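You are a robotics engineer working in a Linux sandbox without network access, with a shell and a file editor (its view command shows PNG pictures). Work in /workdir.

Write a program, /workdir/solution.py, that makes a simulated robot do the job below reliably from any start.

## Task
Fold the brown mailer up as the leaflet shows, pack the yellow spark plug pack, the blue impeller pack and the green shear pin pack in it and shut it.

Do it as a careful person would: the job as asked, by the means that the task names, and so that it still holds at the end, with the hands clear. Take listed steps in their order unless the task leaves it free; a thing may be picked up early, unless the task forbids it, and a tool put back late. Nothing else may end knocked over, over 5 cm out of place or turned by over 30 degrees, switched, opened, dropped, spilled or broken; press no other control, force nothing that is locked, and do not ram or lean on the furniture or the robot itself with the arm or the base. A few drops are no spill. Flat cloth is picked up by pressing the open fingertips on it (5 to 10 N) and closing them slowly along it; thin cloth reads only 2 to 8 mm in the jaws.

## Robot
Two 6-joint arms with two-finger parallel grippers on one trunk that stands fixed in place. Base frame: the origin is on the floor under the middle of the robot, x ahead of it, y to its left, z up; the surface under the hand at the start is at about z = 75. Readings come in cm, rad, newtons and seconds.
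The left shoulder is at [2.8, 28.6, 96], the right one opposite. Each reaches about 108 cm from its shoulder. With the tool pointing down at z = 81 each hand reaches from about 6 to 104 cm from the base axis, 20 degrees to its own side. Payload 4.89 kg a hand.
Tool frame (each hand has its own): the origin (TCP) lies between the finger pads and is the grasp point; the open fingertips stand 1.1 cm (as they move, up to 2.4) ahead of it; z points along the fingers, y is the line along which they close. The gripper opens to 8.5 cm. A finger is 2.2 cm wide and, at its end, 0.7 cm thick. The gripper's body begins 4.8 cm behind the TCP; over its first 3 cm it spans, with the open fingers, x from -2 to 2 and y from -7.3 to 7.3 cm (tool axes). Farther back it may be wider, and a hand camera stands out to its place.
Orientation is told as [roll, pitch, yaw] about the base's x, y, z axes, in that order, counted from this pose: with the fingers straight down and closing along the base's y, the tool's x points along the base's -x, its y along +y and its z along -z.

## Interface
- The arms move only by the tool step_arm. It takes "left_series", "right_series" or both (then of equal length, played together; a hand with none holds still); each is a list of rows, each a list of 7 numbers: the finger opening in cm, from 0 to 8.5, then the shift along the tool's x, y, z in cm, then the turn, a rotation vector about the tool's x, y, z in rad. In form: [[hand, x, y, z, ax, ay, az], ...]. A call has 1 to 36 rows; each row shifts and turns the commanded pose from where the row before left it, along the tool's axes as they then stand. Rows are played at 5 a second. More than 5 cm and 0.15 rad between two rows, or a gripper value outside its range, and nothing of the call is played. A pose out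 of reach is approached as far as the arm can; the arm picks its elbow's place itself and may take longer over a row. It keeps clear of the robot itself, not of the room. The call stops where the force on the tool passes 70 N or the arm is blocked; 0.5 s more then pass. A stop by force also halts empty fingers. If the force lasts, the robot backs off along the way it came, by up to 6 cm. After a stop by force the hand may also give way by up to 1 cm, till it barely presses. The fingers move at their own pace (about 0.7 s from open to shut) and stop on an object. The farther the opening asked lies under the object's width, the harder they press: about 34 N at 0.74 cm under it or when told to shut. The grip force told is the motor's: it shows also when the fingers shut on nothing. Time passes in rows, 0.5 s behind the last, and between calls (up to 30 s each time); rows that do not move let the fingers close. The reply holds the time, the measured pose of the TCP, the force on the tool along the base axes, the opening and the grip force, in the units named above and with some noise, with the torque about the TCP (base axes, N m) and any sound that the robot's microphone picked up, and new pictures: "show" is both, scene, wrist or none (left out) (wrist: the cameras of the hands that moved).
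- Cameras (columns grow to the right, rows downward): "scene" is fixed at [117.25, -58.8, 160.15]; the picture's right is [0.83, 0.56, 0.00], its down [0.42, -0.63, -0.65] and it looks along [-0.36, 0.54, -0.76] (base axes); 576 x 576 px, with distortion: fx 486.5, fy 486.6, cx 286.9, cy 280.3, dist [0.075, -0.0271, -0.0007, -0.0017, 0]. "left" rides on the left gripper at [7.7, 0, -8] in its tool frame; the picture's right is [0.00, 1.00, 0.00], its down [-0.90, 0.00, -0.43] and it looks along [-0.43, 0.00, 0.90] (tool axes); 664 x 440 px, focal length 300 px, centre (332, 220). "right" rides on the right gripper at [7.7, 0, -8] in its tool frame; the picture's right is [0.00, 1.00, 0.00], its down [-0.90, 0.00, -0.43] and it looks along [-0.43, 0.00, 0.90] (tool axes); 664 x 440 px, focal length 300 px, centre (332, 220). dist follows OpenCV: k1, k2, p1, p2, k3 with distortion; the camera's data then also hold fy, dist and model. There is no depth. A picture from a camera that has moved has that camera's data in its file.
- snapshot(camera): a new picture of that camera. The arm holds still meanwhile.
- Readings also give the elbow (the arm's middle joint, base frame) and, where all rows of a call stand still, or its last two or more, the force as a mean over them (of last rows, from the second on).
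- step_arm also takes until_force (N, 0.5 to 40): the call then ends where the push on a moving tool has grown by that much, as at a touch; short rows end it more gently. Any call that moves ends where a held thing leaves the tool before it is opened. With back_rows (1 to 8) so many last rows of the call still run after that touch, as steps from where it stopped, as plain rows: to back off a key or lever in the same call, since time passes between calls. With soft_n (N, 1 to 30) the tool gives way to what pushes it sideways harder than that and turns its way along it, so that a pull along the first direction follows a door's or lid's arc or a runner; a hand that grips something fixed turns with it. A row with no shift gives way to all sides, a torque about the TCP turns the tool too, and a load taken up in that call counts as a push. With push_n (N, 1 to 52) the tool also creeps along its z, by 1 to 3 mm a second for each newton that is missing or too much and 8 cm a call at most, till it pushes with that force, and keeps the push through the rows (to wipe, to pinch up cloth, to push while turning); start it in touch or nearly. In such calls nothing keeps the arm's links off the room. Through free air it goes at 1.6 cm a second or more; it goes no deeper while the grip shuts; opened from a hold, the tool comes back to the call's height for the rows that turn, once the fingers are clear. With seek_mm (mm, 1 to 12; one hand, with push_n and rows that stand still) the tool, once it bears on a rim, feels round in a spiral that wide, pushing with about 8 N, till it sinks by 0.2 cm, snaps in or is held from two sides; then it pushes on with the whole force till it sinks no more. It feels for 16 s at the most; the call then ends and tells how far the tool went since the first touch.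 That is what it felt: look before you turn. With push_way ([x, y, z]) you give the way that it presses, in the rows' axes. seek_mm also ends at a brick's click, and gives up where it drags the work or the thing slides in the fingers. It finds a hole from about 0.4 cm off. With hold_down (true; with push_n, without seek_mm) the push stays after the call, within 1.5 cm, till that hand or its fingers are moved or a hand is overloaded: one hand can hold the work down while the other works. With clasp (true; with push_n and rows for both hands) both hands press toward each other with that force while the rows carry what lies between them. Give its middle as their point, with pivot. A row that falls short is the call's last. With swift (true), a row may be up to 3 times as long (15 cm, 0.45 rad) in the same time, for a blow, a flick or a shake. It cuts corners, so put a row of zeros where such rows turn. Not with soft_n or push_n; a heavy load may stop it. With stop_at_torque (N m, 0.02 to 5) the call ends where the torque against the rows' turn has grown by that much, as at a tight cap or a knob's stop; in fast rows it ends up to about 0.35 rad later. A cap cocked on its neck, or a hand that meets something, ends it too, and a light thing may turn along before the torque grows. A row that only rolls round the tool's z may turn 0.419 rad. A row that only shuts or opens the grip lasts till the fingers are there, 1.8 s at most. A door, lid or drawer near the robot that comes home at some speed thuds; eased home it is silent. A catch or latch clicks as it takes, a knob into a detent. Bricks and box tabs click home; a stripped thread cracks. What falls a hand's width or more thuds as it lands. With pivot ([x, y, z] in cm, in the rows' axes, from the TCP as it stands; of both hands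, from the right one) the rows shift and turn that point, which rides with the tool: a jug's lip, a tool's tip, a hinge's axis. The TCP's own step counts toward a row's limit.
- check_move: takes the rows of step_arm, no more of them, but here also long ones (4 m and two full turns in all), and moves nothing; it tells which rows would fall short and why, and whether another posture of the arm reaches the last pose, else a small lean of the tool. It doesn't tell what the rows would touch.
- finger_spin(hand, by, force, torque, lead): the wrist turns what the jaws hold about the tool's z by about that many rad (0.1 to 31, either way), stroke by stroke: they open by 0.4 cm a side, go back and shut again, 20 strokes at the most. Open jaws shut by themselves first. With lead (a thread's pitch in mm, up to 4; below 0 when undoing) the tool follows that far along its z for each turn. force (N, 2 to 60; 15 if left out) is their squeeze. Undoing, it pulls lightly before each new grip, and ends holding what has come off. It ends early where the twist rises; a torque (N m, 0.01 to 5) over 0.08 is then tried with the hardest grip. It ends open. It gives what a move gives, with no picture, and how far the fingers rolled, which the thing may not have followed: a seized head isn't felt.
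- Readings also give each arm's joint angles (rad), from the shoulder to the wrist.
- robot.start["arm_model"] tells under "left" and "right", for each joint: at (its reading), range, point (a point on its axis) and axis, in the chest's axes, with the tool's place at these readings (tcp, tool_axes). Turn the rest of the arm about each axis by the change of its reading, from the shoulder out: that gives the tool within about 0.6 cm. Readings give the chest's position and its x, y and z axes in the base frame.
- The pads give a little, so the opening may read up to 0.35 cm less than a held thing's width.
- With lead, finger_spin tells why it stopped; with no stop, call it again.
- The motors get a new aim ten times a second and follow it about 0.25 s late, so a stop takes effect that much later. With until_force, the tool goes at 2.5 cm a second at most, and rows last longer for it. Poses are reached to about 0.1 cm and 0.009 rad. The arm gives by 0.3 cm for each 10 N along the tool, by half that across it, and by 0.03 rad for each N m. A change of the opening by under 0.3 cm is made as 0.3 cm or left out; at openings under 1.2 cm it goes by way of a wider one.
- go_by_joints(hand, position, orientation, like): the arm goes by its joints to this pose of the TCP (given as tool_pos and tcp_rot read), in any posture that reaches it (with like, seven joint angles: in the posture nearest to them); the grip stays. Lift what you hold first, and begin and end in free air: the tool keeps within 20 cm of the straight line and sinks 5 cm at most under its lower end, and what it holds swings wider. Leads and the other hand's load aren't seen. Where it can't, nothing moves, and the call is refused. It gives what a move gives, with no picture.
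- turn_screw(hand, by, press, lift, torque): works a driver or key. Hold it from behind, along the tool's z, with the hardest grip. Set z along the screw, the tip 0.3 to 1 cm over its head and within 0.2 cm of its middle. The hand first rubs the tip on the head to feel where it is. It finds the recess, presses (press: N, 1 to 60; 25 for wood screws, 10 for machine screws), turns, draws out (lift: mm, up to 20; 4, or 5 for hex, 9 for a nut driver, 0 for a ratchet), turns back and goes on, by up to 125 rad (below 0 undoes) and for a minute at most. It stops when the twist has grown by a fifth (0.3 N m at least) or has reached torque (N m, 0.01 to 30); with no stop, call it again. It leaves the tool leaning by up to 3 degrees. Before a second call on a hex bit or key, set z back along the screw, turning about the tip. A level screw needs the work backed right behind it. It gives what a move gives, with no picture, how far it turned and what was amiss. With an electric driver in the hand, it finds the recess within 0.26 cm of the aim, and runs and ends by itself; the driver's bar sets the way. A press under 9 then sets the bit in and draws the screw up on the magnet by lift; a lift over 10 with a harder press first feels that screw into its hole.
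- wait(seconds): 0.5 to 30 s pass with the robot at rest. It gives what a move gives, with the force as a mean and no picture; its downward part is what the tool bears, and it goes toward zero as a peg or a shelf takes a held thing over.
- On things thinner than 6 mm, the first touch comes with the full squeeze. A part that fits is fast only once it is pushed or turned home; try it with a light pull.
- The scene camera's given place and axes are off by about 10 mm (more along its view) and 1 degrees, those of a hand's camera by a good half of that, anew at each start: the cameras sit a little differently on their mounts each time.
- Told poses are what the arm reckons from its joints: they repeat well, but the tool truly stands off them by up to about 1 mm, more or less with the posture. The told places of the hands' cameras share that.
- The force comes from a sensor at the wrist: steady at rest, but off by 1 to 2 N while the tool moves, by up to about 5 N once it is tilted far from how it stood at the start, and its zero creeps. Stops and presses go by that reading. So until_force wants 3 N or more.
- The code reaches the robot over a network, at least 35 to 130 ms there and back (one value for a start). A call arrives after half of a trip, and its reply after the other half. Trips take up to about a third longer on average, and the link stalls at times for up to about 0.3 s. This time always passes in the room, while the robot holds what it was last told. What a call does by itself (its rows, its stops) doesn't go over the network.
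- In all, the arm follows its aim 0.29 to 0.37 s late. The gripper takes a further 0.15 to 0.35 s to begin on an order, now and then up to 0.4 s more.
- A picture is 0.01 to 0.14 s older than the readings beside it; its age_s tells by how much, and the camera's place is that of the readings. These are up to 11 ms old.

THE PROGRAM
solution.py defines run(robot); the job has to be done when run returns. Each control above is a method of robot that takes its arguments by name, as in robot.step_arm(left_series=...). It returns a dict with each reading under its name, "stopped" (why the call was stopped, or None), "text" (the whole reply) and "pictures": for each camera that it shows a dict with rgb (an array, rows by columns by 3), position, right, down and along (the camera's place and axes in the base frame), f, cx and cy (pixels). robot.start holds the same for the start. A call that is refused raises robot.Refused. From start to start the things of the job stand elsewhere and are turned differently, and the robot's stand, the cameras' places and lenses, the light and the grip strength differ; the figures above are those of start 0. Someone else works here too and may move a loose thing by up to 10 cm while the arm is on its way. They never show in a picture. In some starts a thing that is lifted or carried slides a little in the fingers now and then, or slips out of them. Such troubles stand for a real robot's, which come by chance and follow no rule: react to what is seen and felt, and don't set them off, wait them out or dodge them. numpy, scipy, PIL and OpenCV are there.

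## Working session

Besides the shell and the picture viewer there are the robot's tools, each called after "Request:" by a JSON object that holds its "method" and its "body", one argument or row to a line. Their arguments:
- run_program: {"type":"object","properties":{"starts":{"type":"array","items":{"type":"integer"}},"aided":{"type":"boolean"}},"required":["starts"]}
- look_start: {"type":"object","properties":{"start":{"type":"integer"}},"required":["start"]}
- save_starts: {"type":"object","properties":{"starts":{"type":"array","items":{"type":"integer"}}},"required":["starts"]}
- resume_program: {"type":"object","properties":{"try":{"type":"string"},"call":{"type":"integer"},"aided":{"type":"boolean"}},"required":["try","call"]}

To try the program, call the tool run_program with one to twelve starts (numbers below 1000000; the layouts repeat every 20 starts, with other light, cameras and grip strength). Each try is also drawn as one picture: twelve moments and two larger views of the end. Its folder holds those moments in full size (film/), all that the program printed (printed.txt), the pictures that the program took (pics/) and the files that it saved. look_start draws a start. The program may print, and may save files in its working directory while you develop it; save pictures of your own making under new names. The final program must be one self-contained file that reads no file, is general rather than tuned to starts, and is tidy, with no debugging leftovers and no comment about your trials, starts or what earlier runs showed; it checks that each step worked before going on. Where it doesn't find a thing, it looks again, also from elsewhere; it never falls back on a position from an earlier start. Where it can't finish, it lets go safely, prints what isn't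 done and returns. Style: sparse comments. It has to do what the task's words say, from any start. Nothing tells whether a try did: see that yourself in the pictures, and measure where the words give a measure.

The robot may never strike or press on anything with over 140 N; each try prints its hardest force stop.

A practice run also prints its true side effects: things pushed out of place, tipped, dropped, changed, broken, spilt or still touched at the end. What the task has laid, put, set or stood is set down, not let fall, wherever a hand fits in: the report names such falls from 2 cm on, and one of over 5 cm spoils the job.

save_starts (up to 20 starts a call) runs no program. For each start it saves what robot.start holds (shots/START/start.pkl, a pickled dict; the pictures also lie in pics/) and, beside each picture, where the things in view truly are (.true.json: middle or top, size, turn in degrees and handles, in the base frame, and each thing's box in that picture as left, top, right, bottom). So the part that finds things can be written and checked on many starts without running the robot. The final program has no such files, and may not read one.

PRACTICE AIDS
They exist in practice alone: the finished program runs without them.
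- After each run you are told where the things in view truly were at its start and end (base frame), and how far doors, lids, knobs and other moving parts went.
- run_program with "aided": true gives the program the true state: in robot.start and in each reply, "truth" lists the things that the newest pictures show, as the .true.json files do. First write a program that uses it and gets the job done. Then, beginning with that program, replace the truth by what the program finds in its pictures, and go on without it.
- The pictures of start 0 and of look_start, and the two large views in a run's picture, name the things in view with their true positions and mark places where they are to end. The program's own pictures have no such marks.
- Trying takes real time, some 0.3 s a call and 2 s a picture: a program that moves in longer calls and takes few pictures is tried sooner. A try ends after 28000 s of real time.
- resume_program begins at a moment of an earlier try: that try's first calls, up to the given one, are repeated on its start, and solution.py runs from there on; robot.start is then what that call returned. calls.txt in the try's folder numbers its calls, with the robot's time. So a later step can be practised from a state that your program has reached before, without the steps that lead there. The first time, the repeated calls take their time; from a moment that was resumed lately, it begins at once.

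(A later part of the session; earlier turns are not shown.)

```bash
cd /workdir && cat dev/vt.py dev/t1.py dev/t2.py dev/t3.py dev/t4.py dev/e24.py; ls runs; ls runs/044_start3 runs/043*; cat runs/043*/printed.txt | cut -c1-330
```

```text
import sys, json, glob, pickle, time; sys.path.insert(0,'dev')
exec(open('src/a_head.py').read()+open('src/b_see.py').read())
import vis
np.set_printoptions(precision=2, suppress=True, linewidth=200)
M=Mailer()
def flat(x,y,yaw): return dict(x=x,y=y,yaw=yaw,z=0,roll=0,**{h:0.0 for h in M.HINGES})
def true_pose(things):
    T={t['name'].replace('brown mailer ',''):t for t in things}
    ref = {'brown mailer': (0, 0), 'back wall': (0, 6.15), 'front wall': (0, -6.15), 'left outer wall': (-10.33, 0), 'right outer wall': (10.33, 0)}
    A=[];P=[];yaws=[]
    for n,q in ref.items():
        t=T.get(n)
        if t is None: continue
        A.append(q); P.append((t.get('pivot') or t['centre'])[:2])
        if 'axis' in t:
            yaws.append(heading(np.degrees(np.arctan2(t['axis'][1], t['axis'][0])) + {'back wall': 0, 'front wall': 180, 'left outer wall': -90, 'right outer wall': 90}[n]))
    y=np.mean(yaws,0); yaw=np.degrees(np.arctan2(y[1],y[0])); c=np.mean(np.array(P)-np.array(A)@rot(Z,yaw)[:2,:2].T,0)
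    s=flat(c[0],c[1],yaw)
    for h in M.HINGES:
        if h in T: s[h]=T[h]['now']
    return s
def start(n):
    d=pickle.load(open(f'shots/{n}/start.pkl','rb')); th=[]
    for c in ('scene','left','right'): th+=json.load(open(f'shots/{n}/pics/000_{c}.true.json'))['things']
    return d,th
def mounts(cams,t=0.6,r=0.6): return {(c,i):(t if i<3 else r) for c in cams for i in range(6)}
def draw(view,shape,state,reach=3,k=1):
    im=cv2.resize(view.lens['rgb'],None,fx=k,fy=k,interpolation=cv2.INTER_CUBIC).copy()
    idx,n,o,t=outline_offsets(view,shape,state,reach); p=view.project(np.vstack(shape.posed(shape.samples,state)),state)[idx]
    for q,oo,tt in zip(p,o,t): cv2.circle(im,tuple(np.round(((q+0.5)*k-0.5)*16).astype(int).tolist()),16,(0,255,0) if abs(oo)<2 else (255,0,0) if tt else (255,255,0),-1,shift=4)
    return im
def save(ims,path='v/a.png',cols=2):
    h=max(i.shape[0] for i in ims); w=max(i.shape[1] for i in ims); S=np.zeros((h*((len(ims)+cols-1)//cols),w*cols,3),np.uint8)
    for k,i in enumerate(ims): S[k//cols*h:k//cols*h+i.shape[0],k%cols*w:k%cols*w+i.shape[1]]=i
    cv2.imwrite(path,S[...,::-1])
exec(open('dev/vt.py').read())
ppc=24; u,v=np.meshgrid(np.arange(-25,25,1/ppc),np.arange(31,-14,-1/ppc)); acc=np.zeros(u.shape+(3,)); W=np.zeros(u.shape)
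for n in range(20):
    d,th=start(n); s=true_pose(th)
    for c in ('left','right','scene'):
        w=View(c,d['pictures'][c]); t=time.time()
        f,sg,a,sh=fit([w],M,s,mounts([c],1,1))
        print(n,c,w.mount(f),np.array(list(sg.values())),a,round(sh,2),round(time.time()-t,2))
        if a>120 and c!='scene':
            P=vec(s['x'],s['y'],75.3)+np.stack([u,v,0*u],-1)@rot(Z,s['yaw']).T
            q=w.project(P,f).astype(np.float32); ok=cv2.remap((cv2.morphologyEx((w.card|w.table).view(np.uint8),cv2.MORPH_CLOSE,np.ones((7,7),np.uint8))),q,None,0)
            acc+=cv2.remap(w.lens['rgb'],q,None,cv2.INTER_CUBIC)*ok[...,None]; W+=ok
im=(acc/np.maximum(W,1)[...,None]).astype(np.uint8); np.save('v/die.npy',im)
for p in M.PANELS:
    cv2.polylines(im,[np.array([((a+25)*ppc*16,(31-b)*ppc*16) for a,b in p[4]],np.int32)],True,(255,0,0),1,shift=4)
cv2.imwrite('v/a.png',im[...,::-1])
exec(open('dev/vt.py').read())
src=open('src/b_see.py').read()
base=outline_offsets
for bias in (0,0.3,0.6,0.9,1.2):
    def outline_offsets(*a):
        i,n,o,t=base(*a); return i,n,o-bias,t
    ms=[];rs=[];per={}
    for n in range(20):
        d,th=start(n); s=true_pose(th)
        for c in ('left','right'):
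            w=View(c,d['pictures'][c]); f,sg,a,sh=fit([w],M,s,mounts([c],1,1))
            if a>120:
                ms.append(w.mount(f)); i,nn,o,t=outline_offsets(w,M,f,3); ok=abs(o)<2.5; rs+=list(o[ok])
                S=np.vstack(M.samples)[i][ok]; T=np.vstack(M.tangents)[i][ok]
                dist=(np.vstack(M.posed(M.samples,f))[i][ok]-w.position)@w.axes[2]
                for p,oo,dd in zip(S,o[ok],dist): per.setdefault((round(abs(p[0])/1.5)*1.5,round(p[1]/1.5)*1.5),[]).append(oo*dd/300)
    print(bias,np.mean(ms,0),np.std(ms,0),np.mean(rs),np.std(rs))
    if bias==0.6: print({k:round(float(np.mean(v)),2) for k,v in sorted(per.items()) if len(v)>15})
d,th=start(3)
print({t['name'].replace('brown mailer ',''):(np.array(t['centre'])-[52.92,18.66,75])@rot(Z,-89.5) for t in th if 'mailer' in t['name'] and 'centre' in t})
exec(open('dev/vt.py').read())
d,th=start(3); s0=true_pose(th)
L=pickle.load(open('runs/043_start3/log.pkl','rb'))
cal={}
vs=[View(c,d['pictures'][c]) for c in ('left','right')]
# calibrate each hand with truth, over its looks
for h in ('left','right'):
    H=np.diag([1/0.36]*6); x=np.zeros(6)
    f,sg,a,sh=fit([View(h,d['pictures'][h])],M,s0,mounts([h])); cal.update({k:f[k] for k in mounts([h])})
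ims=[]; last=s0
for tag,h,t,seen,pic in L:
    try: s=true_pose([dict(v,name=k) for k,v in seen.items()])
    except Exception: continue
    for k in M.HINGES:
        if k not in seen: s[k]=last[k]
    last=s; w=View(h,pic)
    g={**s,**cal}; g['x']+=0.6; g['y']-=0.5; g['yaw']+=3
    for k in M.HINGES:
        if abs(g[k])>3: g[k]+=4
    sp=dict(x=1,y=1,yaw=4,**{k:(6 if abs(s[k])>3 else 1) for k in M.HINGES})
    t0=time.time(); f,sg,a,sh=fit([w],M,g,sp)
    print(tag,h,np.array([f[k]-s[k] for k in ('x','y','yaw')]),np.array([sg[k] for k in ('x','y','yaw')]),a,round(sh,2),{k:(round(f[k]-s[k]),round(sg[k],1)) for k in M.HINGES if abs(s[k])>3},round(time.time()-t0,2))
    ims.append(draw(w,M,f))
save(ims,cols=3)
exec(open('dev/vt.py').read())
ims=[]
for n in (8,14,17,3):
    d,th=start(n); w=View('right',d['pictures']['right'])
    b=[t for t in th if t['name']=='spares board'][0]; p=w.project(np.array([b['centre']]),{})[0].astype(int)
    x0=max(0,p[0]-110); y0=max(0,p[1]-110)
    ims.append(cv2.resize(w.lens['rgb'][y0:y0+220,x0:x0+220],None,fx=2.2,fy=2.2,interpolation=cv2.INTER_CUBIC))
    for t in th:
        if 'pack' in t['name'] or t['name']=='spares board':
            c=np.array(t['centre'])+Z*t['size'][2]/2; a=heading(t['yaw']); q=w.project(np.array([c+a*k*t['size'][0] for k in np.linspace(-.45,.45,9)]),{})
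            if t is th[0] or True: print(n,t['name'][:6],np.median(sample(w.red,q,True)).round(2),np.median(sample(w.blue,q,True)).round(2),np.median(sample(w.light,q,True)).round(),end=' | ')
    print()
for f in ('134','143','151','155'):
    ims.append(cv2.resize(vis.load(f'runs/043_start3/pics/{f}_right.png')['rgb'][:,112:552],None,fx=1.1,fy=1.1))
save(ims,cols=4)
def run(robot):
    g = Pack(robot); g.c = vec(52.9, 19.59, 75); g.yaw = -86; g.B = rot(Z, g.yaw); left = -10
    g.cmd['right'] = (*g.pose('right'), 0)
    try:
        g.overbend()
        g.free('left', 10); g.place(g.c[:2], -90); g.ears(1); g.swap('right'); g.ears(-1); g.side_wall(-1, 20); g.swap('left'); g.side_wall(1, 10.5)
        g.park('right'); g.c = vec(60, 4, 75); g.go('left', [g.tilted(U, 0, Z)], step=2)
        g.ungrip('left'); g.go('left', [g.at((-12, -6, 20), ori(-90), 8.5)]); g.look('left', 'done'); g.park('left'); g.snap('right')
        g.pack('green shear pin pack', -3.0, -7.8); g.pack('yellow spark plug pack', 3.8, 7.8); g.pack('blue impeller pack', 0.8)
        g.wings()
    except SystemError as e: print('failed', e)
002_start3
003_start3
004_start3
005_start3
006_start3
007_start3
008_start3
009_start3
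010_start3
011_start3
012_start3
013_start13
013_start2
013_start4
014_start3
015_start2
016_start2
017_start2
018_start2
019_start2
020_start2
021_start2
022_start2
023_start2
024_start2
025_start2
026_start2
027_start2
028_start2
029_start2
030_start2
031_start2
032_start2
033_start2
034_start2
035_start2
036_start2
037_start2
038_start2
039_start2
040_start3
041_start3
042_start3
043_start3
044_start3
runs/043_start3:
calls.txt
film
film.png
log.pkl
pics
printed.txt
solution.py

runs/044_start3:
calls.txt
film
film.png
log.pkl
pics
printed.txt
solution.py
start [52.92 18.66 75.  ] -89.42706130231653
pressed t=7 l tip[2.03 2.01 0.35] F[-1.13 -2.99 18.6 ] g0.0 |  | [52.92 18.66] -89.4
hold t=8 l tip[2.02 2.   0.34] F[ 3.22  2.27 25.1 ] g0.0 |  | [52.92 18.66] -89.4
push t=13 r tip[  3.01 -13.53   0.06] F[ 0.68 -1.91  0.  ] g0.0 |  | [52.92 18.66] -89.4
push t=14 r tip[  3.02 -13.52   0.06] F[ 1.62 -8.22  1.5 ] g0.0 |  | [52.92 18.66] -89.4
lifted t=18 r tip[  3.02 -11.87   4.35] F[ 1.3  -9.91  3.3 ] g0.0 | frontwall=43 | [52.92 18.66] -89.4
look front prised t=20 r tip[  6.   -11.98  17.89] F[ 0.3 -0.1  0.1] g0.0 | frontwall=16 | [52.92 18.68] -89.4
bent t=27 r tip[ 4.48 -2.34  3.43] F[ 0.42 -7.6   7.7 ] g0.0 | frontwall=142 Lfrontear=-14 Rfrontear=-14 | [52.92 18.68] -89.4
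held t=35 r tip[ 4.49 -2.22  3.31] F[ 0.23 -6.6   5.1 ] g0.0 | frontwall=144 Lfrontear=-20 Rfrontear=-20 | [52.92 18.68] -89.4
look front up t=39 r tip[  8.02 -10.07  19.97] F[ 0.2 -0.  -0.1] g0.0 | frontwall=85 Lfrontear=-8 Rfrontear=-8 | [52.92 18.68] -89.4
gripped t=48 l tip[-4.43 -6.29  3.37] F[-0.  -0.3  0.8] g0.32 | frontwall=90 Lfrontear=-8 Rfrontear=-8 | [52.92 18.68] -89.4
pressed t=65 l tip[-4.03 -1.48  0.35] F[-0.6 -0.6 16.2] g0.0 | backwall=6 frontwall=84 Lfrontear=-8 Linnerwall=1 Louterwall=1 Lwalltop=1 lid=4 | [52.92 18.68] -90.0
hold t=66 l tip[-4.04 -1.49  0.33] F[ 2.3 -0.  20.7] g0.0 | backwall=6 frontwall=84 Lfrontear=-8 Linnerwall=1 Louterwall=0 Lwalltop=1 lid=4 | [52.92 18.68] -90.0
look pressed t=66 r tip[ 7.65 25.97  0.78] F[ 0.94  0.86 -0.3 ] g0.0 | backwall=6 frontwall=84 Lfrontear=-8 Linnerwall=1 Louterwall=0 Lwalltop=1 lid=4 | [52.83 19.27] -87.7
raised t=69 r tip[ 6.61 12.11 17.07] F[ 0.7   2.47 -0.5 ] g0.0 | backwall=69 frontwall=84 Lfrontear=-8 Linnerwall=1 Llidwing=1 Louterwall=0 Lwalltop=1 lid=10 | [52.83 19.27] -87.7
eased t=72 r tip[ 6.2  24.63  5.28] F[0.6  0.08 0.6 ] g0.0 | backwall=28 frontwall=84 Lfrontear=-8 Linnerwall=1 Louterwall=0 Lwalltop=1 lid=1 | [52.83 19.27] -87.7
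look held t=80 l tip[-19.23   0.59   0.68] F[ 3.04 -5.23 24.6 ] g8.57 | backwall=28 Lfrontear=-8 Llidwing=1 | [52.9  19.59] -86.0
upright t=85 r tip[8.27 7.48 6.72] F[-0.09  4.42  0.7 ] g0.0 | backwall=88 Lfrontear=-8 Linnerwall=1 Llidwing=1 Lwalltop=-1 lid=2 | [52.9  19.59] -86.0
bent t=89 r tip[8.23 0.88 4.5 ] F[-2.02 11.27 18.7 ] g0.0 | backwall=146 Lbackear=-17 Lfrontear=-8 Linnerwall=1 Llidwing=1 Lwalltop=-0 Rbackear=-17 Rfrontear=-8 Rlidwing=4 | [52.9  19.59] -86.0
held t=98 r tip[8.25 0.67 4.24] F[-1.45  6.52 15.2 ] g0.0 | backwall=148 Lbackear=-29 Lfrontear=-8 Linnerwall=1 Llidwing=1 Lwalltop=-0 Rbackear=-28 Rfrontear=-8 Rlidwing=4 | [52.9  19.59] -86.0
look back up t=104 r tip[26.02 -1.2  19.98] F[0.74 0.86 0.  ] g0.0 | backwall=88 frontwall=84 Lbackear=-14 Lfrontear=-8 Linnerwall=1 Llidwing=1 Lwalltop=-1 lid=1 Rfrontear=-8 Rlidwing=2 | [52.58 19.6 ] -87.1
gripped t=109 l tip[-4.37 -6.26  3.44] F[ 0.27 -0.61  0.9 ] g0.28 | backwall=86 frontwall=90 Lbackear=-14 Lfrontear=-8 Linnerwall=0 Llidwing=1 Lwalltop=-1 lid=1 Rfrontear=-8 Rlidwing=1 | [52.58 19.6 ] -87.1
bent t=117 r tip[ 6.22 -2.7   1.66] F[1.8 1.7 0.3] g0.0 | backwall=82 frontwall=90 Lbackear=-14 Lfrontear=-8 Llidwing=1 Lwalltop=-1 lid=1 Rbackear=-13 Rfrontear=149 | [52.58 19.6 ] -90.0
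held t=123 r tip[ 6.22 -2.69  1.66] F[1.5 1.5 0.2] g0.0 | backwall=82 frontwall=90 Lbackear=-14 Lfrontear=-8 Llidwing=1 Lwalltop=-1 lid=1 Rbackear=-13 Rfrontear=149 | [52.58 19.6 ] -90.0
off t=126 r tip[18.96 -0.03  5.97] F[ 0.6  0.7 -0.1] g0.0 | backwall=82 frontwall=90 Lbackear=-14 Lfrontear=-8 Llidwing=1 Lwalltop=-1 lid=1 Rbackear=-13 Rfrontear=88 | [52.58 19.6 ] -90.0
bent t=132 r tip[6.2  2.74 1.7 ] F[ 0.6 -0.1  0.2] g0.0 | backwall=86 frontwall=90 Lbackear=-14 Lfrontear=-8 Llidwing=1 Lwalltop=-0 lid=1 Rbackear=149 Rfrontear=88 | [52.58 19.6 ] -90.0
held t=138 r tip[6.21 2.75 1.7 ] F[0.7 0.1 0.3] g0.0 | backwall=83 frontwall=90 Lbackear=-14 Lfrontear=-8 Llidwing=1 Lwalltop=-0 lid=1 Rbackear=148 Rfrontear=88 | [52.58 19.6 ] -90.0
off t=141 r tip[18.88  0.02  5.92] F[-0.1  0.1 -0.1] g0.0 | backwall=83 frontwall=90 Lbackear=-14 Lfrontear=-8 Llidwing=1 Lwalltop=-0 lid=1 Rbackear=87 Rfrontear=88 | [52.58 19.6 ] -90.0
look ears t=143 r tip[23.96 -1.86 13.91] F[ 0.3  0.9 -0.5] g0.0 | backwall=82 frontwall=90 Lbackear=-14 Lfrontear=-8 Linnerwall=0 Llidwing=1 Lwalltop=-0 lid=1 Rfrontear=88 Rlidwing=1 | [52.48 19.59] -90.0
gripped t=150 r tip[ 4.42 -6.29  3.25] F[ 0.4  2.9 -0.1] g0.32 | backwall=82 frontwall=90 Lbackear=-14 Lfrontear=-8 Llidwing=1 Lwalltop=-0 lid=1 Rbackear=87 Rfrontear=88 Rlidwing=1 | [52.48 19.59] -90.0
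bent t=161 l tip[-6.19 -2.74  1.8 ] F[-1.6 -0.1  0.6] g0.0 | backwall=80 frontwall=90 Lbackear=-14 Lfrontear=149 Linnerwall=0 Llidwing=1 Lwalltop=-0 Rbackear=87 Rfrontear=88 | [52.48 19.59] -90.0
held t=168 l tip[-6.21 -2.72  1.8 ] F[-1.5 -0.2  0.7] g0.0 | backwall=80 frontwall=90 Lbackear=-14 Lfrontear=148 Linnerwall=0 Llidwing=1 Lwalltop=-0 Rbackear=87 Rfrontear=88 | [52.48 19.59] -90.0
off t=170 l tip[-18.96   0.02   6.12] F[-0.7 -0.3  0.3] g0.0 | backwall=80 frontwall=90 Lbackear=-14 Lfrontear=87 Linnerwall=0 Llidwing=1 Lwalltop=-0 Rbackear=87 Rfrontear=88 | [52.48 19.59] -90.0
bent t=176 l tip[-6.15  2.73  1.83] F[-0.8 -0.6  0.3] g0.0 | backwall=86 frontwall=90 Lbackear=150 Lfrontear=87 Linnerwall=0 Llidwing=1 Lwalltop=-0 lid=1 Rbackear=87 Rfrontear=88 | [52.48 19.59] -90.0
held t=183 l tip[-6.18  2.74  1.84] F[-0.6 -0.6  0.4] g0.0 | backwall=84 frontwall=90 Lbackear=150 Lfrontear=87 Linnerwall=0 Llidwing=1 Lwalltop=-0 lid=1 Rbackear=87 Rfrontear=88 | [52.48 19.59] -90.0
off t=186 l tip[-18.92   0.01   6.06] F[-0.4 -0.3  1. ] g0.0 | backwall=83 frontwall=90 Lbackear=88 Lfrontear=87 Linnerwall=0 Llidwing=1 Lwalltop=-0 lid=1 Rbackear=87 Rfrontear=88 | [52.48 19.59] -90.0
look ears t=187 l tip[-23.94  -1.8   14.04] F[ 0.4 -0.7  0.2] g0.0 | backwall=83 frontwall=90 Lfrontear=87 Linnerwall=0 lid=1 Rbackear=87 Rfrontear=88 Rlidwing=1 | [52.28 19.61] -90.0
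flap 5.799999999999997
up t=195 l tip[-11.27   0.03  10.45] F[-1.1 -0.3 -0.3] g0.0 | backwall=82 frontwall=90 Lbackear=88 Lfrontear=89 Linnerwall=5 Llidwing=1 Louterwall=84 Lwalltop=6 Rbackear=87 Rfrontear=87 Routerwall=1 Rwalltop=1 | [52.28 19.61] -90.0
  stopped: stopped in row 21 (left hand): the held thing left the tool; the commanded pose is now the measured one
rolled t=200 l tip[-8.87  0.02  1.84] F[0.1 0.1 2. ] g3.85 | backwall=83 frontwall=90 Lbackear=90 Lfrontear=90 Linnerwall=84 Llidwing=1 Louterwall=89 Lwalltop=68 lid=1 Rbackear=87 Rfrontear=87 Routerwall=1 Rwalltop=1 | [52.28 19.61] -90.0
pinched t=204 l tip[-9.98 -0.04  1.71] F[-0.4 -1.   0.5] g0.91 | backwall=83 frontwall=90 Lbackear=90 Lfrontear=90 Linnerwall=115 Llidwing=1 Louterwall=90 Lwalltop=65 lid=1 Rbackear=87 Rfrontear=87 Routerwall=1 Rwalltop=1 | [52.28 19.61] -90.0
pushed t=205 l tip[-9.97 -0.04  1.71] F[-0.4 -4.7 16.1] g0.91 | backwall=83 frontwall=90 Lbackear=90 Lfrontear=90 Linnerwall=115 Llidwing=1 Louterwall=90 Lwalltop=65 lid=1 Rbackear=87 Rfrontear=87 Routerwall=1 Rwalltop=1 | [52.28 19.61] -90.0
pushed t=206 l tip[-9.97  0.01  1.66] F[-0.7 -8.4 29.4] g0.91 | backwall=83 frontwall=90 Lbackear=90 Lfrontear=90 Linnerwall=113 Llidwing=1 Louterwall=90 Lwalltop=67 lid=1 Rbackear=87 Rfrontear=87 Routerwall=1 Rwalltop=1 | [52.28 19.61] -90.0
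pushed t=208 l tip[-9.99  0.08  1.32] F[ 0.5 -4.8 30.1] g0.91 | backwall=83 frontwall=90 Lbackear=90 Lfrontear=90 Linnerwall=111 Llidwing=1 Louterwall=90 Lwalltop=69 lid=1 Rbackear=87 Rfrontear=87 Routerwall=1 Rwalltop=1 | [52.28 19.61] -90.0
look side t=212 l tip[-13.91  -1.86  15.99] F[ 1.4 -0.3 -0.3] g0.0 | backwall=82 frontwall=90 Lbackear=88 Linnerwall=66 Llidwing=1 Louterwall=52 Lwalltop=38 Rbackear=87 Rfrontear=87 Rlidwing=1 Rwalltop=1 | [52.06 19.68] -90.0
gripped t=217 l tip[-4.42 -6.25  3.28] F[-0.7  1.6  0.5] g0.32 | backwall=82 frontwall=90 Lbackear=88 Linnerwall=66 Llidwing=1 Louterwall=51 Lwalltop=38 Rbackear=87 Rfrontear=87 Rlidwing=1 Rwalltop=1 | [52.06 19.68] -90.0
flap 6.099999999999994
up t=230 r tip[11.23 -0.12 10.32] F[1.7 0.6 0.1] g0.0 | backwall=81 frontwall=90 Lbackear=88 Lfrontear=87 Linnerwall=66 Louterwall=51 Lwalltop=38 Rbackear=88 Rfrontear=89 Rinnerwall=5 Rlidwing=1 Routerwall=84 Rwalltop=6 | [52.06 19.68] -90.0
rolled t=235 r tip[ 8.78 -0.12  1.89] F[ 0.4 -0.1  0.4] g3.92 | backwall=83 frontwall=90 Lbackear=88 Linnerwall=66 Llidwing=1 Louterwall=51 Lwalltop=38 Rbackear=92 Rfrontear=90 Rinnerwall=72 Routerwall=90 Rwalltop=79 | [52.06 19.68] -90.0
pinched t=238 r tip[ 9.95 -0.1   1.78] F[-0.   0.2  2.6] g0.91 | backwall=83 frontwall=90 Lbackear=88 Linnerwall=66 Llidwing=1 Louterwall=51 Lwalltop=38 Rbackear=90 Rfrontear=90 Rinnerwall=110 Routerwall=90 Rwalltop=70 | [52.06 19.68] -90.0
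pushed t=239 r tip[ 9.94 -0.1   1.77] F[ 2.9 -3.  15.7] g0.91 | backwall=83 frontwall=90 Lbackear=88 Linnerwall=66 Llidwing=1 Louterwall=51 Lwalltop=38 Rbackear=90 Rfrontear=90 Rinnerwall=110 Routerwall=90 Rwalltop=70 | [52.06 19.68] -90.0
pushed t=241 r tip[ 9.93 -0.09  1.74] F[ 5.2 -6.  28.3] g0.91 | backwall=83 frontwall=90 Lbackear=88 Linnerwall=66 Llidwing=1 Louterwall=51 Lwalltop=38 Rbackear=90 Rfrontear=90 Rinnerwall=108 Routerwall=90 Rwalltop=72 | [52.06 19.68] -90.0
pushed t=242 r tip[ 9.92 -0.01  1.44] F[ 6.  -5.  29.8] g0.94 | backwall=83 frontwall=90 Lbackear=88 Linnerwall=66 Llidwing=1 Louterwall=51 Lwalltop=38 Rbackear=90 Rfrontear=90 Rinnerwall=105 Routerwall=90 Rwalltop=75 | [52.06 19.68] -90.0
look side t=246 r tip[13.97 -1.99 15.92] F[-0.3  0.2 -0.2] g0.0 | backwall=84 frontwall=90 Lbackear=88 Linnerwall=66 Louterwall=51 Lwalltop=38 Rbackear=90 Rfrontear=90 Rinnerwall=105 Rlidwing=1 Routerwall=90 Rwalltop=74 | [51.98 19.72] -90.0
look done t=257 l tip[-12.    -5.97  19.95] F[ 0.1 -1.2 -0.1] g8.47 | frontwall=90 Lfrontear=87 Linnerwall=66 Llidwing=1 Louterwall=51 Lwalltop=37 Rinnerwall=105 Rlidwing=1 Routerwall=90 Rwalltop=74 | [59.89  4.  ] -90.0
picked t=266 r tip[26.5   0.07  1.43] F[-0.1  0.2  0. ] g4.2 | frontwall=90 Lfrontear=87 Linnerwall=66 Llidwing=1 Louterwall=51 Lwalltop=37 Rbackear=90 Rinnerwall=105 Rlidwing=1 Routerwall=90 Rwalltop=74 | [59.89  4.  ] -90.0
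over t=271 r tip[-3.12  0.28  1.99] F[-0.7 -0.3 -0.1] g4.2 | backwall=84 frontwall=90 Lbackear=88 Lfrontear=87 Linnerwall=66 Llidwing=1 Louterwall=49 Lwalltop=38 Rbackear=90 Rinnerwall=105 Routerwall=90 Rwalltop=74 | [59.89  4.  ] -90.0
down t=273 r tip[-3.09  0.29  0.85] F[-0.6  0.2  0.2] g4.2 | backwall=84 frontwall=90 Lbackear=88 Lfrontear=87 Linnerwall=68 Llidwing=1 Louterwall=46 Lwalltop=38 Rbackear=90 Rinnerwall=105 Routerwall=90 Rwalltop=74 | [59.89  4.  ] -90.0
pushed t=279 r tip[-3.    0.32  0.97] F[ 0.2 -0.3 -0.4] g0.0 | backwall=84 frontwall=90 Lbackear=88 Lfrontear=87 Linnerwall=66 Llidwing=1 Louterwall=46 Lwalltop=37 Rbackear=90 Rinnerwall=105 Routerwall=90 Rwalltop=74 | [59.89  4.  ] -90.0
packed t=282 r tip[22.02 -2.07 13.93] F[-0.7  -0.19 -0.1 ] g0.0 | Lfrontear=87 Linnerwall=66 Llidwing=1 Louterwall=46 Lwalltop=37 Rbackear=90 Rinnerwall=105 Rlidwing=1 Routerwall=90 Rwalltop=74 | [59.7  4.1] -89.4
{'green shear pin pack': array([-6.19,  0.56,  1.3 ]), 'yellow spark plug pack': array([ 27.65, -14.98,   2.1 ]), 'blue impeller pack': array([27.22, -8.07,  2.2 ])}
picked t=288 r tip[ 27.49 -15.05   1.43] F[-0.2  0.2  0.3] g2.59 | frontwall=90 Lfrontear=87 Linnerwall=66 Llidwing=1 Louterwall=46 Lwalltop=37 Rbackear=90 Rinnerwall=105 Routerwall=90 Rwalltop=74 | [59.7  4.1] -89.4
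over t=293 r tip[3.63 0.29 1.89] F[-0.2  0.3 -0.5] g2.59 | backwall=84 frontwall=90 Lbackear=88 Lfrontear=87 Linnerwall=66 Rbackear=90 Rfrontear=90 Rinnerwall=105 Rlidwing=1 Routerwall=90 Rwalltop=74 | [59.7  4.1] -89.4
down t=295 r tip[3.62 0.32 0.84] F[-0.4  0.   0.6] g2.59 | backwall=84 frontwall=90 Lbackear=88 Lfrontear=87 Linnerwall=66 Rbackear=90 Rfrontear=90 Rinnerwall=105 Rlidwing=1 Routerwall=90 Rwalltop=74 | [59.7  4.1] -89.4
pushed t=301 r tip[4.59 0.33 0.99] F[-0.4  0.4  0.1] g0.0 | backwall=84 frontwall=90 Lbackear=88 Lfrontear=87 Linnerwall=66 Rbackear=90 Rfrontear=90 Rinnerwall=105 Rlidwing=1 Routerwall=90 Rwalltop=74 | [59.7  4.1] -89.4
packed t=303 r tip[22.12 -1.99 13.94] F[-0.3  0.1  0. ] g0.0 | Linnerwall=66 Llidwing=1 Louterwall=46 Lwalltop=37 Rbackear=90 Rinnerwall=105 Rlidwing=1 Routerwall=90 Rwalltop=74 | [59.7   4.07] -89.4
{'green shear pin pack': array([-6.23,  0.56,  1.3 ]), 'yellow spark plug pack': array([7.07, 0.43, 1.5 ]), 'blue impeller pack': array([27.19, -8.07,  2.2 ])}
picked t=309 r tip[27.26 -8.1   1.48] F[0.  0.1 0.7] g5.32 | Lfrontear=87 Linnerwall=66 Llidwing=1 Louterwall=46 Lwalltop=37 Rbackear=90 Rinnerwall=105 Rlidwing=1 Routerwall=90 Rwalltop=74 | [59.7   4.07] -89.4
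over t=315 r tip[0.85 0.29 2.  ] F[-0.4 -0.1 -0.2] g5.32 | backwall=84 frontwall=90 Lbackear=88 Lfrontear=87 Linnerwall=66 Louterwall=46 Rbackear=90 Rinnerwall=105 Routerwall=90 Rwalltop=74 | [59.7   4.07] -89.4
down t=317 r tip[0.85 0.33 0.86] F[-0.1  0.1  0.9] g5.32 | backwall=84 frontwall=90 Lbackear=88 Lfrontear=87 Linnerwall=66 Louterwall=46 Rbackear=90 Rinnerwall=105 Routerwall=90 Rwalltop=74 | [59.7   4.07] -89.4
packed t=320 r tip[ 0.85  0.29 13.09] F[-0.1  0.  -0.5] g6.16 | backwall=84 frontwall=90 Linnerwall=66 Llidwing=1 Rbackear=90 Rinnerwall=105 Rlidwing=1 Routerwall=90 Rwalltop=74 | [59.72  4.08] -89.4
{'green shear pin pack': array([-6.21,  0.54,  1.3 ]), 'yellow spark plug pack': array([7.09, 0.4 , 1.5 ]), 'blue impeller pack': array([0.88, 0.17, 1.6 ])}
wings t=330 l tip[-12.44   6.06  14.03] F[-0.01 -0.6   0.  ] g0.32 | Lbackear=88 Linnerwall=66 Louterwall=46 Lwalltop=37 Rinnerwall=105 Routerwall=90 Rwalltop=74 | [59.72  4.08] -89.4
wings t=330 r tip[12.5   6.19 14.11] F[ 0.6  -0.01  0.9 ] g0.28 | Lbackear=88 Linnerwall=66 Louterwall=46 Lwalltop=37 Rinnerwall=105 Routerwall=90 Rwalltop=74 | [59.72  4.08] -89.4
bent t=333 l tip[-8.81  2.75 14.05] F[-2.1  -0.28  0.2 ] g0.32 | Lbackear=88 Linnerwall=74 Llidwing=95 Lwalltop=41 lid=6 Rbackear=90 Rinnerwall=109 Rlidwing=96 Routerwall=90 Rwalltop=70 | [59.72  4.08] -89.4
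bent t=333 r tip[ 8.91  2.84 14.12] F[ 1.7  -0.42  0.  ] g0.32 | Lbackear=88 Linnerwall=74 Llidwing=95 Lwalltop=41 lid=6 Rbackear=90 Rinnerwall=109 Rlidwing=96 Routerwall=90 Rwalltop=70 | [59.72  4.08] -89.4
in t=340 l tip[-8.79 -2.25  8.67] F[ 2.93  3.17 23.1 ] g0.38 | frontwall=88 Lbackear=92 Lfrontear=95 Linnerwall=110 Llidwing=95 Louterwall=59 Lwalltop=9 lid=22 Rbackear=89 Rfrontear=87 Rinnerwall=74 Rlidwing=91 Routerwall=62 Rwalltop=44 | [59.72  4.08] -89.4
in t=340 r tip[ 8.87 -2.14  8.73] F[-2.5  -0.37 22.9 ] g0.38 | frontwall=88 Lbackear=92 Lfrontear=95 Linnerwall=110 Llidwing=95 Louterwall=59 Lwalltop=9 lid=22 Rbackear=89 Rfrontear=87 Rinnerwall=74 Rlidwing=91 Routerwall=62 Rwalltop=44 | [59.72  4.08] -89.4
off t=344 l tip[-9.07 -5.63 12.37] F[ 0.1 -0.1 -1. ] g1.99 | Lfrontear=87 Linnerwall=80 Llidwing=54 Louterwall=53 Lwalltop=33 Rbackear=87 Rfrontear=87 Rinnerwall=68 Rlidwing=51 Routerwall=53 Rwalltop=45 | [59.72  4.08] -89.4
away t=347 r tip[24.47 -0.09 23.92] F[0. 0. 0.] g1.99 | Lfrontear=87 Linnerwall=80 Llidwing=54 Louterwall=53 Lwalltop=33 Rinnerwall=67 Rlidwing=51 Routerwall=53 Rwalltop=45 | [54.6   4.37] -91.1
at flap t=352 r tip[ 6.5   2.66 21.1 ] F[0.49 0.51 1.  ] g3.46 | backwall=84 frontwall=85 Llidwing=54 Lwalltop=33 lid=6 Rbackear=87 Rfrontear=87 Rinnerwall=67 Rlidwing=51 Routerwall=53 | [54.6   4.37] -91.1
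flap bent t=359 r tip[ 6.4   0.34 17.07] F[-0.42  0.99  1.  ] g0.0 | backwall=83 frontwall=85 Linnerwall=79 Llidwing=54 lid=6 Rbackear=87 Rfrontear=87 Rinnerwall=66 Rlidwing=51 Routerwall=53 | [54.6   4.37] -91.1
flap off t=368 r tip[16.1  -3.95 23.88] F[-0.11  0.3  -0.3 ] g5.98 | Linnerwall=79 Llidwing=54 Lwalltop=33 lid=6 Rbackear=87 Rfrontear=87 Rinnerwall=66 Rlidwing=51 Routerwall=53 Rwalltop=44 | [54.6   4.36] -91.1
  text: ['right hand out of reach, approached as far as the arm can: row 6 (row 6: joint 3 at its end (1 is at the shoulder); short by 0.3 cm and 0.017 rad)']
straddled t=370 r tip[ 2.47  6.69 21.79] F[1.21 4.63 7.3 ] g6.33 | backwall=56 Lbackear=88 Linnerwall=66 Llidwing=54 Lwalltop=28 lid=8 Rbackear=87 Rinnerwall=63 Rlidwing=51 Rwalltop=42 tuckflap=1 | [54.6   4.36] -91.1
entered t=372 r tip[ 2.55  4.04 21.43] F[0.98 1.22 0.5 ] g4.3 | backwall=63 Linnerwall=66 Llidwing=54 Lwalltop=28 lid=8 Rbackear=87 Rinnerwall=63 Rlidwing=51 Routerwall=51 Rwalltop=42 tuckflap=1 | [54.6   4.36] -91.1
  text: ['right hand out of reach, approached as far as the arm can: row 3 (row 3: joint 3 at its end (1 is at the shoulder); short by 0.2 cm and 0.052 rad)']
shut t=373 r tip[ 2.52  4.27 22.31] F[1.95 2.44 3.9 ] g5.0 | backwall=58 Lbackear=88 Linnerwall=66 Llidwing=54 Lwalltop=28 lid=8 Rbackear=87 Rinnerwall=63 Rlidwing=51 Rwalltop=42 tuckflap=1 | [54.6   4.36] -91.1
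  text: ['right hand out of reach, approached as far as the arm can: row 1 (row 1: joint 3 at its end (1 is at the shoulder); short by 3.3 cm and 0.0 rad)']
off t=377 r tip[ 8.03 10.95 22.33] F[0.86 3.44 5.5 ] g5.0 | backwall=58 Lbackear=88 Linnerwall=66 Llidwing=54 Lwalltop=28 lid=8 Rbackear=87 Rinnerwall=63 Rlidwing=51 Rwalltop=42 tuckflap=1 | [48.13 10.17] -92.3
look end t=388 r tip[ 8.05 10.94 22.32] F[1.37 3.26 5.  ] g5.0 | backwall=58 Lbackear=88 Linnerwall=66 Llidwing=54 Lwalltop=28 lid=8 Rbackear=87 Rinnerwall=63 Rlidwing=51 Rwalltop=42 tuckflap=1 | [48.13 10.17] -92.3
```

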